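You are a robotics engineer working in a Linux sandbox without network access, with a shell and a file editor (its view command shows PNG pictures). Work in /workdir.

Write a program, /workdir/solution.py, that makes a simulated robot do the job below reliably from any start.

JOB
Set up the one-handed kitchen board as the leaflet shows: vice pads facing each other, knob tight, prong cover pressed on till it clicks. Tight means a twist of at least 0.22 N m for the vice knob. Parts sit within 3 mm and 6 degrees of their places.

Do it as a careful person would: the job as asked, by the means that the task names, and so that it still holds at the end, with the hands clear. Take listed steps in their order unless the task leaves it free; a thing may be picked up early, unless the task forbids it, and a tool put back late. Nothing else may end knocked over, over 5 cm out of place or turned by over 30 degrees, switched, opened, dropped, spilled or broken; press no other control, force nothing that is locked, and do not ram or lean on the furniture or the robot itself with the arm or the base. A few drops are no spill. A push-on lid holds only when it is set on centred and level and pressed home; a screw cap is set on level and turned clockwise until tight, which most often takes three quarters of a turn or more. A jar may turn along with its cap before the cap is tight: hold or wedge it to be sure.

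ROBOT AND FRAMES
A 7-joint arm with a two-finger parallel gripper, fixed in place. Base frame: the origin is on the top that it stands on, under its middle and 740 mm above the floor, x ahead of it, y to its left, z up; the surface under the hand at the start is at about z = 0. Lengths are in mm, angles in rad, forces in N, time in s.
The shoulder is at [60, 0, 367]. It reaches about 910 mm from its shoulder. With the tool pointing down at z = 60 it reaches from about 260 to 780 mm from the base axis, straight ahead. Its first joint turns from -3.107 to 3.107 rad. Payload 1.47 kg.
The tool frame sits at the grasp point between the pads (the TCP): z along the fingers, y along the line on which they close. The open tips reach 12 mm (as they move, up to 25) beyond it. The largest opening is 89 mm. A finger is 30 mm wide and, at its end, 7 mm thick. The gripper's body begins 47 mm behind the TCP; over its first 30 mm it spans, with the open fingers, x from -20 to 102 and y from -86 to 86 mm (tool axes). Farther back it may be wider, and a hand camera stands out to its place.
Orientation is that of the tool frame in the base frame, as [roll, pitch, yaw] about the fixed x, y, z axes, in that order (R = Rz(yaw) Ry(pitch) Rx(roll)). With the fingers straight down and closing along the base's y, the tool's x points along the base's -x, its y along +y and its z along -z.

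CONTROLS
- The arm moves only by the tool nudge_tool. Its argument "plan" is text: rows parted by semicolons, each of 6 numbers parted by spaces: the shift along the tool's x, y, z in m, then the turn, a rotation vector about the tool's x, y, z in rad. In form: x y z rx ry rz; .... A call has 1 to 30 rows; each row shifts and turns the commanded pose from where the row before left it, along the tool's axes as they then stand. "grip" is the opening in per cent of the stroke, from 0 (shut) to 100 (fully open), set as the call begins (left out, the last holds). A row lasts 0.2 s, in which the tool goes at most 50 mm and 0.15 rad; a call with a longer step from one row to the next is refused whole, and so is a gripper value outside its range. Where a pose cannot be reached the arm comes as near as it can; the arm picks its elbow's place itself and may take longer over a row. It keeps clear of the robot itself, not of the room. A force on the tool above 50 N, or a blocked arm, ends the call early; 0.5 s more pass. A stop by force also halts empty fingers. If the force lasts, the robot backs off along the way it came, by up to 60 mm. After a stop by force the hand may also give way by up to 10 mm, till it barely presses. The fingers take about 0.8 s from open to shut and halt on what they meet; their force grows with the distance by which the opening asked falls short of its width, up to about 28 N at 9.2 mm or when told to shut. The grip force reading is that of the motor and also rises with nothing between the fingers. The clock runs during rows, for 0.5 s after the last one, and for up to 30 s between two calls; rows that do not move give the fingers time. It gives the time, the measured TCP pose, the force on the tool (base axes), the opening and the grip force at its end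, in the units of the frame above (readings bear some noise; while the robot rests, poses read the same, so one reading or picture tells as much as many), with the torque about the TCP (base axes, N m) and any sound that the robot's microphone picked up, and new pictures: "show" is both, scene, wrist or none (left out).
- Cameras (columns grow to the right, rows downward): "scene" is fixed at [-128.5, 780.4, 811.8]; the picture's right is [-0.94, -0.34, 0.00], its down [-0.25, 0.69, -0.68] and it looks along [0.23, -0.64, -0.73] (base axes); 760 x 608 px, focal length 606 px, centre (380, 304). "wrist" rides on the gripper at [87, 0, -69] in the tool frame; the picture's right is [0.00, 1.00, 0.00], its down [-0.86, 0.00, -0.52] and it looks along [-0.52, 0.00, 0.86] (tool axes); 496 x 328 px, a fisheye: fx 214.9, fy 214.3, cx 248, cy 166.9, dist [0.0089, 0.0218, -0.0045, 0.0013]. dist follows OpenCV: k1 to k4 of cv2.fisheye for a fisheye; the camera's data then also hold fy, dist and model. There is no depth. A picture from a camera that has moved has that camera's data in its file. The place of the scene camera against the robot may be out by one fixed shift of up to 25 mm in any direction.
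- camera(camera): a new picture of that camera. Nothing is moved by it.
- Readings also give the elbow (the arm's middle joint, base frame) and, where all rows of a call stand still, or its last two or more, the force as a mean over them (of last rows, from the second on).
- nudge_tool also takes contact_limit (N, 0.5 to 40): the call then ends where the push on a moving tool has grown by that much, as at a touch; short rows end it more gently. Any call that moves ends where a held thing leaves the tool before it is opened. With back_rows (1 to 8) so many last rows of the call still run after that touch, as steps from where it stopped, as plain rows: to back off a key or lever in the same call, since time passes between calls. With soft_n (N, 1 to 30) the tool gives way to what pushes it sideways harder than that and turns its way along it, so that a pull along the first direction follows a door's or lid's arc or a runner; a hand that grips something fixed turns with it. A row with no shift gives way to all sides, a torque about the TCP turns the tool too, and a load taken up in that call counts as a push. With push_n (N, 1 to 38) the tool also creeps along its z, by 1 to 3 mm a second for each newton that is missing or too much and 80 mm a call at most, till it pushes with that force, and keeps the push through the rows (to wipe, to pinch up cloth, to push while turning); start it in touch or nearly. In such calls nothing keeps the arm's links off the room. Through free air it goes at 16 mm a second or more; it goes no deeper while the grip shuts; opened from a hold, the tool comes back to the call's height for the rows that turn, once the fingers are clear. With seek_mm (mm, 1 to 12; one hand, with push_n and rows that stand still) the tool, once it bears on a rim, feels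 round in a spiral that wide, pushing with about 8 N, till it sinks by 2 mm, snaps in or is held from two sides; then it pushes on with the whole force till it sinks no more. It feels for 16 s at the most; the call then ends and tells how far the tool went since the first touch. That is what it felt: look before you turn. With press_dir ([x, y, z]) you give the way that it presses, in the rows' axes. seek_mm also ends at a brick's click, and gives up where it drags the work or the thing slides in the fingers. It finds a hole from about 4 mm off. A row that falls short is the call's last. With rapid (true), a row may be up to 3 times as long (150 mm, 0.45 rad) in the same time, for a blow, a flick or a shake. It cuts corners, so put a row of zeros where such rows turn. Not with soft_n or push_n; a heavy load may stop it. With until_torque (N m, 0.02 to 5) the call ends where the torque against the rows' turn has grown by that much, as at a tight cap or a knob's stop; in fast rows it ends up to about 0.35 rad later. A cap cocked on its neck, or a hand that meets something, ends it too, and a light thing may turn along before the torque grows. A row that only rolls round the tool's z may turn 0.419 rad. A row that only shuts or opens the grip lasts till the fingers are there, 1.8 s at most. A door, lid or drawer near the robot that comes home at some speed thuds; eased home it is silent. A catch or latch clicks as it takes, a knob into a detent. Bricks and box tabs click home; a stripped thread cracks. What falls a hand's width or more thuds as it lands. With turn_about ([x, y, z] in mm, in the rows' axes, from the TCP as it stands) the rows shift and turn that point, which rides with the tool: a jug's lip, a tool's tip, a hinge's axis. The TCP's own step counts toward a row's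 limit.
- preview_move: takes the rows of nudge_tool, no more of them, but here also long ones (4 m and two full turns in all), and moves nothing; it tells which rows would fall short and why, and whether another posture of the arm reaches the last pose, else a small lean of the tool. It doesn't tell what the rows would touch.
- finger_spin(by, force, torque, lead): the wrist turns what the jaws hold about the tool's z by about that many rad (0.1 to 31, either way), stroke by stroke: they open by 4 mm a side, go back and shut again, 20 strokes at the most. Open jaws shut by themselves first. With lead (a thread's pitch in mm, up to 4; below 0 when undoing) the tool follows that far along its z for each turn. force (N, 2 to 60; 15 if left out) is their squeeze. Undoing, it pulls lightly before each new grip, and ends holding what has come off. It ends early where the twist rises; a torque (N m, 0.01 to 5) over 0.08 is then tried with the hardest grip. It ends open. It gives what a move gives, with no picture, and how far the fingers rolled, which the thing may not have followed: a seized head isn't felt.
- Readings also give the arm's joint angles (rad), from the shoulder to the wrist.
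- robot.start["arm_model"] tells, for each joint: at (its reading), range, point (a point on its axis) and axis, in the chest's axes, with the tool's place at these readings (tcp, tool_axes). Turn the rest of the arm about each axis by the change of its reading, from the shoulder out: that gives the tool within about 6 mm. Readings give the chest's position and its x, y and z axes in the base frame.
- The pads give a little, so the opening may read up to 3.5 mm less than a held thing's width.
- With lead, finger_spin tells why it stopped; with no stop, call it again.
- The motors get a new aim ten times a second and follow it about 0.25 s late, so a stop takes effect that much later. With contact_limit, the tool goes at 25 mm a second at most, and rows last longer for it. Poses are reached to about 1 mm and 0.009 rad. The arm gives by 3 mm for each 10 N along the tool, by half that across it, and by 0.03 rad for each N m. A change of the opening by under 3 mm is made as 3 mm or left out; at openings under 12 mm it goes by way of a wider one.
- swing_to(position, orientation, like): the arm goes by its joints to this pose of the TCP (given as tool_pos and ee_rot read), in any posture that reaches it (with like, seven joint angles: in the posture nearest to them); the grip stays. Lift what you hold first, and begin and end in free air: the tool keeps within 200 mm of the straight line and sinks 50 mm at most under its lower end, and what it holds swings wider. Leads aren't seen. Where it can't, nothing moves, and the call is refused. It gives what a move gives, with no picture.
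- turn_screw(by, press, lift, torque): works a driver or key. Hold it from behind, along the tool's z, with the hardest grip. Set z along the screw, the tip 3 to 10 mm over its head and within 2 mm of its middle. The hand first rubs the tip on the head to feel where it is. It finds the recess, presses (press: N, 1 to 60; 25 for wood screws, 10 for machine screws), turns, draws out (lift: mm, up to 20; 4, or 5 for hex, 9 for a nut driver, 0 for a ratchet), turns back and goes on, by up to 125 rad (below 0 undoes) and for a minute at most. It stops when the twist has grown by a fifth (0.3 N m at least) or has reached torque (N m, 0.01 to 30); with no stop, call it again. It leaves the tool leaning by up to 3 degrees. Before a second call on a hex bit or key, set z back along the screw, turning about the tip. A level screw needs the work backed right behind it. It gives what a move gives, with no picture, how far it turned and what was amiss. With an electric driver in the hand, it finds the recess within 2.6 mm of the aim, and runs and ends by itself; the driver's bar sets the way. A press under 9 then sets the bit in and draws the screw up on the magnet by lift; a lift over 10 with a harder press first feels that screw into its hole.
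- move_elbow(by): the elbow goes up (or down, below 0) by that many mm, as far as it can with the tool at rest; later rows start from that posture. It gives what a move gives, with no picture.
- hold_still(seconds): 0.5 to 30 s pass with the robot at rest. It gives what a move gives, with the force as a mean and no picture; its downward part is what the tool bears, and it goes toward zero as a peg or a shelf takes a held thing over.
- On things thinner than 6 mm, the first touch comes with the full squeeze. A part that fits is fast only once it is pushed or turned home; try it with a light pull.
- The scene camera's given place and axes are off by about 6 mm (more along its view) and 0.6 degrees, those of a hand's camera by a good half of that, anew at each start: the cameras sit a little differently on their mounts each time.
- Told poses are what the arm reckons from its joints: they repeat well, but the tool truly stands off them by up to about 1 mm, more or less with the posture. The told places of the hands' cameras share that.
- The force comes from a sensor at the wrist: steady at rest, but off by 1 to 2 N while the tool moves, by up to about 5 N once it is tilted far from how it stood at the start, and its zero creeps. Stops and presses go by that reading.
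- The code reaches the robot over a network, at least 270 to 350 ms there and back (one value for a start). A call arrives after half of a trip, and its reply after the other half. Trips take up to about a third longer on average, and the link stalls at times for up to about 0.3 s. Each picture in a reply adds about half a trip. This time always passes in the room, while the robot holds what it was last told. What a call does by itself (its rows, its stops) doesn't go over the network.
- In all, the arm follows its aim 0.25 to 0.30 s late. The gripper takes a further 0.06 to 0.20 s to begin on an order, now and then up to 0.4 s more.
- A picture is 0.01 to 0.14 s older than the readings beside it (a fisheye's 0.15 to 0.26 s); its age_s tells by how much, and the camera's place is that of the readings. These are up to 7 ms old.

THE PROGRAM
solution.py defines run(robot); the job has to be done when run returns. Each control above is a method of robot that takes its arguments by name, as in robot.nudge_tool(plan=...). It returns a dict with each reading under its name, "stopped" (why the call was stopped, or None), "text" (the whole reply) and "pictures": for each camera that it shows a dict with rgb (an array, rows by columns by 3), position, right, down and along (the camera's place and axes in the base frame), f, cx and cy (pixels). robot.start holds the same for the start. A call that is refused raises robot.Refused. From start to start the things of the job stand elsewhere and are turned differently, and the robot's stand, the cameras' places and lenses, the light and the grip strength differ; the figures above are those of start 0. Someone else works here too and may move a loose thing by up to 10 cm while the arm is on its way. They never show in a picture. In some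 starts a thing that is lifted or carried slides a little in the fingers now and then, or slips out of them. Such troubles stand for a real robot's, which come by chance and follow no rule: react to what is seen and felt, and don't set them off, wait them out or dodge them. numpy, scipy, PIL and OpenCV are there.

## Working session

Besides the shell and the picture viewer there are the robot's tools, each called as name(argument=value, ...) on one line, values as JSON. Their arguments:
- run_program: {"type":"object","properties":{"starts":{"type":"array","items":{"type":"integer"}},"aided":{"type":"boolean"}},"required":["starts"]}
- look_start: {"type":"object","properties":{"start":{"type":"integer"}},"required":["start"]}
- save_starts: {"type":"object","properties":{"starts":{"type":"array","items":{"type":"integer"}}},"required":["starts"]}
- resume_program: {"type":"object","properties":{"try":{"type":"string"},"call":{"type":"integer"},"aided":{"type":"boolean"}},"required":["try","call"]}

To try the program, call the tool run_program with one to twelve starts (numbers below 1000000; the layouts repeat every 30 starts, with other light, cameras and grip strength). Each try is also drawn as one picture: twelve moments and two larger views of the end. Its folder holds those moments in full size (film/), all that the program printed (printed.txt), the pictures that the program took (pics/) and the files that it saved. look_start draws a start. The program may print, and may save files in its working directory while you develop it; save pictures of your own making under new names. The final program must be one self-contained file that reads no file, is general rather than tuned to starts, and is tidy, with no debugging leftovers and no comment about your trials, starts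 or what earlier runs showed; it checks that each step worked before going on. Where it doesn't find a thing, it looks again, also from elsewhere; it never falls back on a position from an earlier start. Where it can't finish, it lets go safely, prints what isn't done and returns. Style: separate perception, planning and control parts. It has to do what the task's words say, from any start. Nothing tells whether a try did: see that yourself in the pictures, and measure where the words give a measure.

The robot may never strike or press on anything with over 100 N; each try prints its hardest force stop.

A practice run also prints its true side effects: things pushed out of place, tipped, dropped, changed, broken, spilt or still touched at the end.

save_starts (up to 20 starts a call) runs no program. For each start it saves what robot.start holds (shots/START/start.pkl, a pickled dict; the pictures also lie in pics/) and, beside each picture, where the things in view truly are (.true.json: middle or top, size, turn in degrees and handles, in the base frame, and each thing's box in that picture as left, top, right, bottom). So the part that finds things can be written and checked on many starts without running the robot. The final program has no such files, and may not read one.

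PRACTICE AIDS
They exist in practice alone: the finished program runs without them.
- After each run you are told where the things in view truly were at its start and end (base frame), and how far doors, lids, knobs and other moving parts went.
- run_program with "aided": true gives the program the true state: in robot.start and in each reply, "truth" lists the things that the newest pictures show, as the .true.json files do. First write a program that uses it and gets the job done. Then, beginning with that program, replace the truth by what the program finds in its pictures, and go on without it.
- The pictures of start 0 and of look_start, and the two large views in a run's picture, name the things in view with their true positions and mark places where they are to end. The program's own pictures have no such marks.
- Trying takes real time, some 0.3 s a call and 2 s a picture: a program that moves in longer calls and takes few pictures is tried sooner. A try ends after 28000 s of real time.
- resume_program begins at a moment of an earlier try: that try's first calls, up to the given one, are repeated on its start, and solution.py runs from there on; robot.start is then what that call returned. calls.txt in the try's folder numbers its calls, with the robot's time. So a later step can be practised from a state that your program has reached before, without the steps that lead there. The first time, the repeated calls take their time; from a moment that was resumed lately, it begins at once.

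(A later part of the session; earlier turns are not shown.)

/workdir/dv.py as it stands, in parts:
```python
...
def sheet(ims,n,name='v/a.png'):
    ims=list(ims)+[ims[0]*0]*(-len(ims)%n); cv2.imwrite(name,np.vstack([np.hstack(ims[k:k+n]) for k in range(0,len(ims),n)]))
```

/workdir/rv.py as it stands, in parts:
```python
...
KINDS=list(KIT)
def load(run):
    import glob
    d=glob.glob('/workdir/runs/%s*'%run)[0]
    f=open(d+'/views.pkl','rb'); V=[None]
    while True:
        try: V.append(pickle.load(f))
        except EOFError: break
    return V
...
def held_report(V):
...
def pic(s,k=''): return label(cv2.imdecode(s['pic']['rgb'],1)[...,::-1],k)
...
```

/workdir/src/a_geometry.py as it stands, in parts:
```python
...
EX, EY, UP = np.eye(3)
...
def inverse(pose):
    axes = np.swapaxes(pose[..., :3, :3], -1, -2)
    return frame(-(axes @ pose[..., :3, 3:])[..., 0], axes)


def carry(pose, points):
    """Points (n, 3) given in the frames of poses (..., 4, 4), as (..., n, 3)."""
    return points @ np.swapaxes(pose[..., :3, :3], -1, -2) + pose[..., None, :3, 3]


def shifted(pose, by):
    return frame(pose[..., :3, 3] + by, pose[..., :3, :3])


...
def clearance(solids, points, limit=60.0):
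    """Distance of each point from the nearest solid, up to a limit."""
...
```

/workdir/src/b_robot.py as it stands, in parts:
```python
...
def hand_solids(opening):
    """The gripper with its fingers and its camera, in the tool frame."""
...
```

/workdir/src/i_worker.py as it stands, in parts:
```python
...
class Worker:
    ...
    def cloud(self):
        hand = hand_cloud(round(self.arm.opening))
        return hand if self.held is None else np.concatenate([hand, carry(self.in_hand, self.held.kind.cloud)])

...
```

View /workdir/v/a.png

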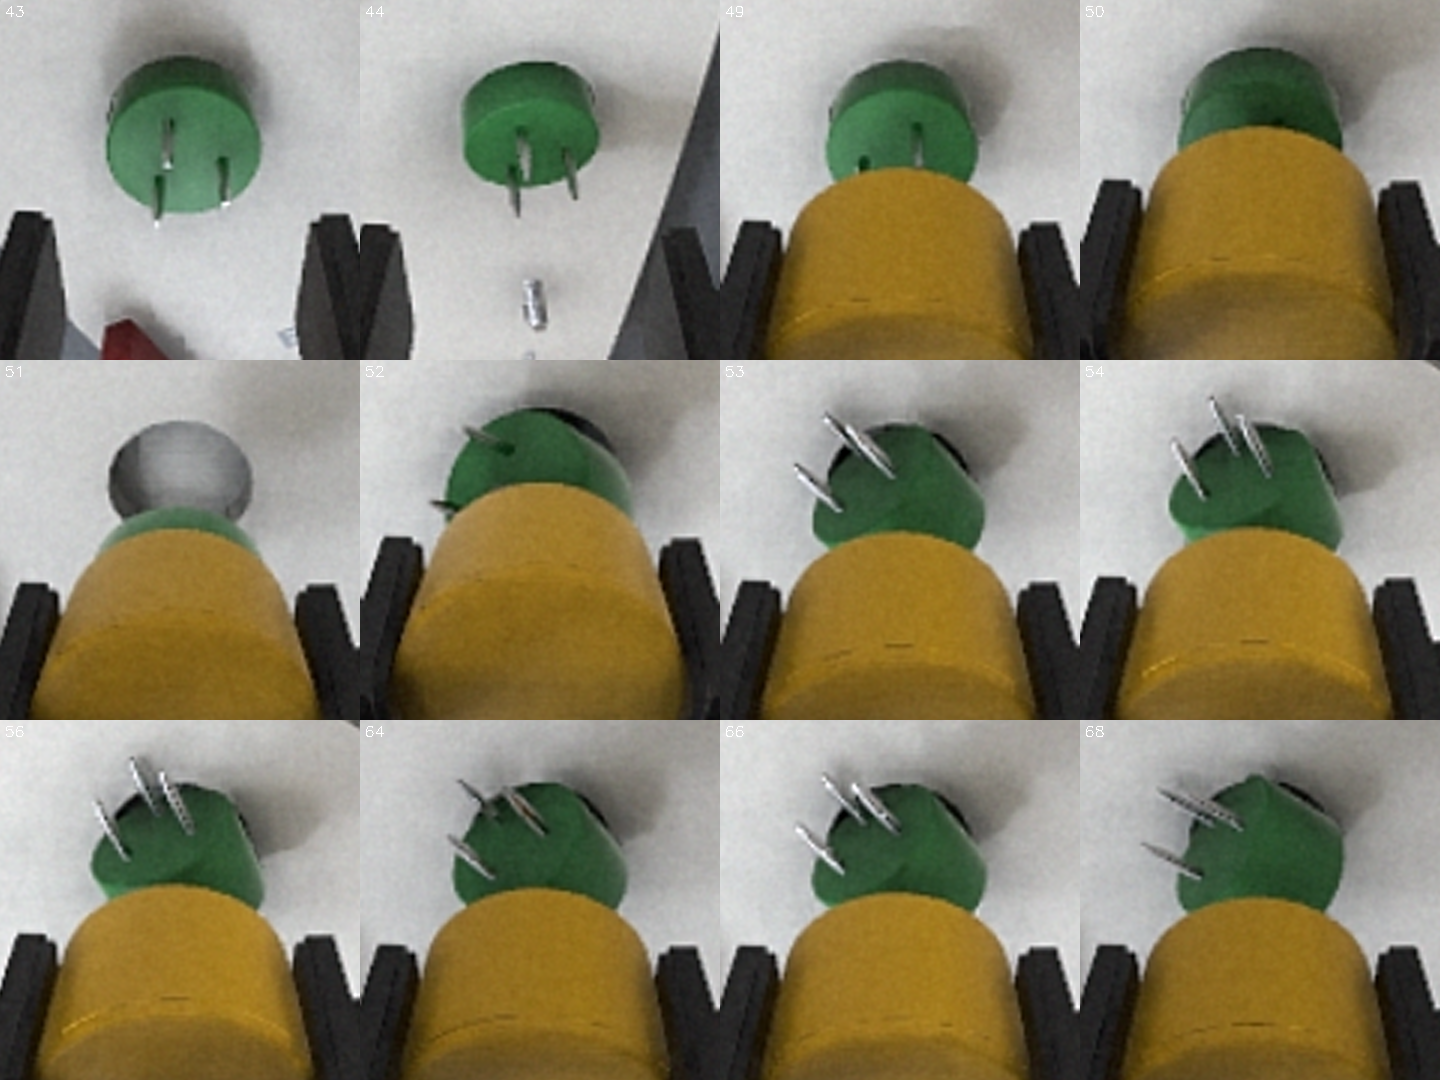

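```bash
cd /workdir && grep -v 'board [01]\|stroke\|shove' runs/025_start14/log0.txt | awk '/step long/ {f=1} f' | cut -c1-170 | awk '$1<520' | grep -v 'cut:\|pre-grasp\|gripped' ; grep '====\|SETB' runs/025_start14/log0.txt | tail -14
```

```text
  89   192  27 ==== step long bread guard
  98   209  30 admit long bread guard [392.1 413.4  25.2] [-0.07 -0.03  1.  ] q0.96 a0.91 p8981
  99   220  30 plan True c3.3 w12 [363 428  52] tilt41 [197 210  61] tilt45
 117   250  32    in hand a0.36 
 123   260  33    in hand a0.36 
 132   276  36 SETBACK the board has moved
 136   286  37    in hand a0.30 
 139   295  37    touch [-0.082  0.065  3.341 -0.    -0.003 -0.   ] [0.  0.4 1.7] False
 152   317  40 admit long bread guard [  97.2 -377.3   21.3] [-0.  0.  1.] q0.99 a0.89 p8825
 153   323  40 plan True c3.4 w12 [ 116 -422   41] tilt30 [197 224  64] tilt30
 166   350  41 LOST long bread guard 0.0 [208.1 219.1 126.4]
 166   350  41 SETBACK the part slipped out
 167   352  41 search [208. 219.   0.] ['long bread guard']
 171   359  43 admit long bread guard [197.2 191.4  33.9] [0. 1. 0.] q0.68 a0.76 p2941
 181   379  46 admit long bread guard [195.4 179.2  33.5] [-0.    1.    0.02] q0.89 a0.80 p9603
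 182   402  46 plan False c7.0 w20 [199 194  59] tilt45 [ 83 535  75] tilt45
 198   432  48    in hand a0.59 [-0.437 -0.075  1.312 -0.     0.012 -0.   ]
 206   448  49    in hand a0.60 [-0.444  0.001  1.422  0.     0.007 -0.   ]
 208   451  50    in hand a0.60 
 214   464  50    touch [ 0.472 -0.921  0.49  -0.002  0.002  0.   ] [ 0.   0.  -0.1] False
 229   491  53 admit long bread guard [  94.8 -377.9    6. ] [-0.  1.  0.] q0.94 a0.91 p8631
 230   509  53 plan False c5.5 w20 [ 102 -392   31] tilt45 [ 96 566  75] tilt45
 239   526  54 SETBACK the fingers did not close on the part
 254   553  57 admit long bread guard [  17.2 -334.9    5.9] [0. 1. 0.] q0.88 a0.90 p7369
 264   577  60 admit long bread guard [  17.3 -334.6    6.4] [-0.  1. -0.] q0.87 a0.94 p11046
 265   595  60 plan False c5.5 w20 [  24 -348   32] tilt45 [ 96 566  75] tilt45
 282   632  62    in hand a0.88 [-0.554 -0.034  6.169 -0.     0.027 -0.   ]
 288   644  63    in hand a0.68 [-0.51   0.112 -1.82   0.    -0.023  0.001]
 290   647  64    in hand a0.69 
 296   660  64    touch [0.09  0.005 0.109 0.001 0.    0.001] [ 0.  -0.2  0.9] False
 311   686  67 admit long bread guard [  99.  -379.4    6.1] [-0.  1.  0.] q0.93 a0.91 p8863
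 312   702  67 plan False c5.5 w20 [ 106 -393   31] tilt45 [ 96 566  75] tilt45
 325   731  69    in hand a0.86 [-0.72   0.019  3.887  0.001  0.019  0.   ]
 330   744  70    in hand a0.67 [-0.37   0.003  1.736  0.     0.021 -0.   ]
 332   746  71    in hand a0.65 
 338   759  71    touch [ 0.002 -0.579  0.449  0.002  0.003 -0.004] [-0.4 -0.2  1.2] False
 353   786  74 admit long bread guard [  99.  -379.6    6. ] [-0.  1.  0.] q0.92 a0.91 p8861
 354   804  74 plan False c5.5 w20 [ 106 -393   31] tilt45 [ 96 566  75] tilt45
 372   839  76    in hand a0.83 [-0.402  0.006  3.263  0.     0.008  0.   ]
 377   851  77    in hand a0.73 [-0.981  0.056  0.986  0.     0.022  0.   ]
 383   864  78    in hand a0.83 
 389   878  78    touch [ 0.684 -0.042  0.853  0.     0.002 -0.008] [ 0.2 -0.4  1.1] False
 401   899  81 admit long bread guard [100.9 551.   11.7] [ 0. -0. -1.] q0.92 a0.78 p5818
 410   916  84 admit long bread guard [100.7 550.7  12. ] [-0. -0. -1.] q0.93 a0.83 p9097
 411   931  84 plan False c3.9 w12 [104 553  33] tilt30 [  90 -397   64] tilt60
 425   961  85    HEARD heard: thud stopped: the held thing left the tool; the commanded pose is now the
 425   961  85 LOST long bread guard 0.0 [  91.4 -396.5  148.5]
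 425   961  85 SETBACK the part slipped out
 426   964  85 search [  91. -396.    0.] ['long bread guard']
 431   972  87 admit long bread guard [  55.8 -463.     6.1] [-0.  1.  0.] q0.90 a0.84 p2692
 441   992  90 admit long bread guard [  56.1 -462.7    6.4] [ 0.  1. -0.] q0.83 a0.91 p11000
 442  1008  90 plan False c5.5 w20 [  49 -476   32] tilt45 [ 83 535  75] tilt45
 464  1050  92    in hand a0.82 [-0.75  -0.027  2.143 -0.     0.013 -0.   ]
 472  1066  93    in hand a0.64 
 478  1080  93    touch [-0.166  0.182  0.088  0.    -0.     0.003] [0.2 0.  0.2] False
 480  1084  93 ==== step prong holder
 494  1111  96 admit prong holder [406.5 494.   13.8] [0. 0. 1.] q0.72 a0.84 p6493
 495  1116  96 plan True c2.7 w40 [407 494  40] tilt0 [346 186  55] tilt0
 506  1139  98    in hand a0.59 
 512  1149  99    in hand a0.54 
 516  1154  99    lined up [-0.539 -0.219 15.042 -0.002  0.004  0.   ]
 517  1159  99    touch [-0.139  0.481  0.342  0.    -0.001  0.002] [-0.2 -0.1  0.5] False
 166   350  41 SETBACK the part slipped out
 239   526  54 SETBACK the fingers did not close on the part
 425   961  85 SETBACK the part slipped out
 480  1084  93 ==== step prong holder
 522  1167 101 ==== step prong cover
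 564  1254 109 ==== step fixed vice jaw
 611  1341 117 ==== step sliding vice jaw
 651  1424 125 ==== step vice knob
 762  1682 133 ==== step jar peg
 809  1772 141 ==== step jar peg
 848  1850 149 ==== step jar peg
 888  1930 157 ==== check
 898  1946 161 ==== step long bread guard
 981  2124 174 ==== check
```

```bash
cd /workdir && grep 'cut:' runs/025_start27/log0.txt | grep -v 'changed by as much\|torque grew'; grep -v 'board [01]\|stroke\|shove' runs/025_start19/log0.txt | awk '/step prong holder/ {f=1} f' | cut -c1-150 | head -40;  grep '====\|SETB' runs/025_start19/log0.txt
```

```text
  57   136  20    cut: stopped in row 13: the force on the tool passed its limit at 50 N (the [312.4 233.7  44.4] [0.2 0.2 0. ]
 127   291  36 ==== step prong holder
 139   313  39 admit prong holder [104.7 265.   13.8] [ 0. -0.  1.] q0.75 a0.81 p5591
 140   317  39 plan True c3.0 w40 [105 265  40] tilt0 [345 234  55] tilt0
 145   325  40    pre-grasp q0.80 a0.91 [-0.238 -0.053 -0.053 -0.    -0.     0.   ]
 151   337  40    gripped 39.5 27.6 [-0.503 -0.576 -0.177 -0.004 -0.001  0.003] [ 0.12 -0.31  0.3 ]
 154   344  41    in hand a0.49 
 155   349  41    cut: stopped in row 17: the held thing left the tool; the commanded pose is [343.7 234.8  78.3] [-0.5 -0.1  0.6]
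 155   349  41 SETBACK something is in the way
 156   351  41 LOST prong holder 18.6 [343.6 234.5 123.1]
 156   351  41    free_hand: the part slipped out
 157   353  41 search [344. 234.   0.] ['prong holder']
 161   359  43 search [429. 139.  18.] ['prong holder']
 165   368  45 search [430. 359.  18.] ['prong holder']
 172   380  47 admit prong holder [346.5 239.5  48. ] [ 1. -0.  0.] q0.39 a0.66 p790
 181   400  50 search [346. 240.   0.] ['prong holder']
 187   410  52 admit prong holder [346.  230.3  41.5] [ 0. -0.  1.] q0.33 a0.56 p2011
 196   430  55 search [346. 230.   0.] ['prong holder']
 201   439  57 search [429. 139.  18.] ['prong holder']
 205   447  59 search [430. 359.  18.] ['prong holder']
 212   461  61 admit prong holder [341.3 232.5  41.5] [ 0. -0.  1.] q0.45 a0.64 p744
 223   483  64 search [341. 232.   0.] ['prong holder']
 229   492  66 search [429. 139.  18.] ['prong holder']
 233   501  68 search [430. 359.  18.] ['prong holder']
 240   514  70 admit prong holder [342.8 234.1  41.5] [ 0. -0.  1.] q0.47 a0.67 p812
 251   535  73 search [343. 234.   0.] ['prong holder']
 257   545  75 search [429. 139.  18.] ['prong holder']
 261   552  77 search [430. 359.  18.] ['prong holder']
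 268   566  79 admit prong holder [341.2 232.4  41.5] [ 0. -0.  1.] q0.41 a0.62 p794
 278   583  82 SETBACK the prong holder was not found
 279   587  82 search [341. 232.   0.] ['prong holder']
 285   596  84 search [429. 139.  18.] ['prong holder']
 289   605  86 search [430. 359.  18.] ['prong holder']
 296   617  88 admit prong holder [347.5 237.8  48. ] [ 1.  0. -0.] q0.33 a0.67 p827
 305   636  91 search [348. 238.   0.] ['prong holder']
 311   646  93 search [429. 139.  18.] ['prong holder']
 315   654  95 search [430. 359.  18.] ['prong holder']
 322   666  97 admit prong holder [347.9 238.   48. ] [ 1. -0.  0.] q0.37 a0.65 p772
 331   686 100 search [348. 238.   0.] ['prong holder']
 337   695 102 search [429. 139.  18.] ['prong holder']
 341   703 104 search [430. 359.  18.] ['prong holder']
  46    90  19 ==== step short bread guard
  90   209  28 ==== step long bread guard
 127   291  36 ==== step prong holder
 155   349  41 SETBACK something is in the way
 278   583  82 SETBACK the prong holder was not found
 396   807 123 SETBACK the prong holder was not found
 513  1032 164 SETBACK the prong holder was not found
 633  1265 205 SETBACK the prong holder was not found
 764  1512 250 SETBACK the prong holder was not found
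 881  1738 291 SETBACK the prong holder was not found
 921  1816 301 SETBACK the fingers did not close on the part
 958  1890 309 ==== step prong cover
1003  1980 317 ==== step fixed vice jaw
1082  2146 330 ==== step sliding vice jaw
1124  2236 338 ==== step vice knob
1222  2482 346 ==== step jar peg
1275  2586 356 ==== step jar peg
1318  2669 364 ==== step jar peg
1361  2757 372 ==== check
```

```bash
cd /workdir && cat > q.py <<'E'
from rv import *
V=load('025_start14')
for k in (50,64,71,78,93):
    s=V[k]; K=KINDS[s['held'][0]]; ih=s['held'][1]; P=s['tool']@ih
    hand=hand_solids(29)
    dense=np.concatenate([so.cloud(2) for so in K.solids])
    print(k,[round(float(clearance(hand,carry(inverse(shifted(s['tool'],l*UP))@P,dense),9).min()),1) for l in range(0,70,5)])
held_report(V[:95])
ims=[pic(V[k],k) for k in (32,33,34,48,50,64)]
V=load('025_start22'); held_report(V[:50]); ims+=[pic(V[k],k) for k in (31,32,37,38,46,47)]
sheet(ims,3)
E
OMP_NUM_THREADS=1 python q.py
```

```text
50 [4.4, 4.4, 5.3, 9.0, 9.0, 9.0, 9.0, 9.0, 9.0, 9.0, 9.0, 9.0, 9.0, 9.0]
64 [4.4, 4.4, 5.6, 9.0, 9.0, 9.0, 9.0, 9.0, 9.0, 9.0, 9.0, 9.0, 9.0, 9.0]
71 [4.5, 4.5, 5.7, 9.0, 9.0, 9.0, 9.0, 9.0, 9.0, 9.0, 9.0, 9.0, 9.0, 9.0]
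78 [4.4, 4.4, 4.4, 4.4, 1.9, -1.5, -3.1, -0.9, 2.8, 4.5, 4.5, 4.5, 5.8, 8.6]
93 [4.5, 4.5, 4.8, 7.9, 9.0, 9.0, 9.0, 9.0, 9.0, 9.0, 9.0, 9.0, 9.0, 9.0]
-- 24 short brea true in tool [ 1.3 -1.3 24.3] est [ 0.1 -0.  24.7] tilt true 0 est 0.5 z 125
   25 short brea true in tool [ 0.4 -0.8 25.8] est [ 0.1  0.  24.7] tilt true 0 est 0.4 z 74
-- 32 long bread true in tool [-4.2 -0.5 46. ] est [-3.4  0.  45.5] tilt true 1 est 0.1 z 131
   33 long bread true in tool [-3.9 -0.7 45.6] est [-3.4 -0.  45.5] tilt true 1 est 0.3 z 79
   34 long bread true in tool [-4.4 -0.8 45.9] est [-3.4 -0.  45.5] tilt true 45 est 44.8 z 248
   35 long bread true in tool [-3.3  0.5 45.2] est [-3.4 -0.  45.5] tilt true 25 est 25.1 z 210
   36 long bread true in tool [-2.9 -1.  45.5] est [-3.4 -0.  45.5] tilt true 36 est 35.7 z 220
   37 long bread true in tool [-2.3  0.  46.5] est [-3.4 -0.  45.5] tilt true 2 est 0.2 z 130
-- 48 long bread true in tool [ 5.6  6.5 28.8] est [ 7.3 -6.5 29.3] tilt true 90 est 89.8 z 159
   49 long bread true in tool [ 3.4  6.6 33.4] est [ 6.9 -6.6 30.6] tilt true 90 est 90.0 z 117
   50 long bread true in tool [ 3.2  6.1 33.4] est [ 6.4 -6.6 32. ] tilt true 90 est 89.8 z 116
-- 62 long bread true in tool [ 6.4  5.2 32.3] est [ 7.2  6.5 28.4] tilt true 90 est 89.8 z 159
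   63 long bread true in tool [ 6.8  6.7 32.5] est [ 6.6  6.5 34.6] tilt true 90 est 90.1 z 118
   64 long bread true in tool [ 6.7  6.5 31.9] est [ 6.1  6.6 32.8] tilt true 90 est 90.0 z 117
-- 69 long bread true in tool [ 5.1  5.8 31. ] est [ 6.6  6.5 28.6] tilt true 90 est 90.0 z 159
   70 long bread true in tool [ 7.3  6.7 34.1] est [ 5.9  6.5 32.5] tilt true 90 est 90.0 z 117
   71 long bread true in tool [ 6.1  6.3 34. ] est [ 5.6  6.5 34.3] tilt true 90 est 90.0 z 118
-- 76 long bread true in tool [ 9.1  5.7 32.3] est [ 6.8  6.5 28.1] tilt true 90 est 90.1 z 160
   77 long bread true in tool [ 8.2  7.  36.3] est [ 6.4  6.5 31.3] tilt true 90 est 90.1 z 116
   78 long bread true in tool [ 8.   5.7 36.5] est [ 5.4  6.6 32.3] tilt true 90 est 90.0 z 164
-- 92 long bread true in tool [ 3.6 -6.1 30. ] est [ 6.8 -6.5 28.3] tilt true 90 est 89.9 z 159
   93 long bread true in tool [ 4.2 -6.7 30.3] est [ 6.  -6.5 30.4] tilt true 90 est 89.8 z 115
-- 24 short brea true in tool [ 0.3 -0.1 28.9] est [ 0.6  0.  28.1] tilt true 0 est 0.1 z 129
   25 short brea true in tool [ 0.2 -0.1 28.5] est [ 0.6 -0.  28.1] tilt true 0 est 0.2 z 76
-- 32 long bread true in tool [ 8.4  7.  27.7] est [ 7.7  6.5 28.3] tilt true 90 est 90.0 z 158
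   33 long bread true in tool [ 7.7  6.6 27.8] est [ 7.7  6.5 28.3] tilt true 90 est 90.2 z 115
-- 47 long bread true in tool [-7.1  6.1 27.8] est [-7.1  6.5 29.1] tilt true 90 est 90.0 z 160
```

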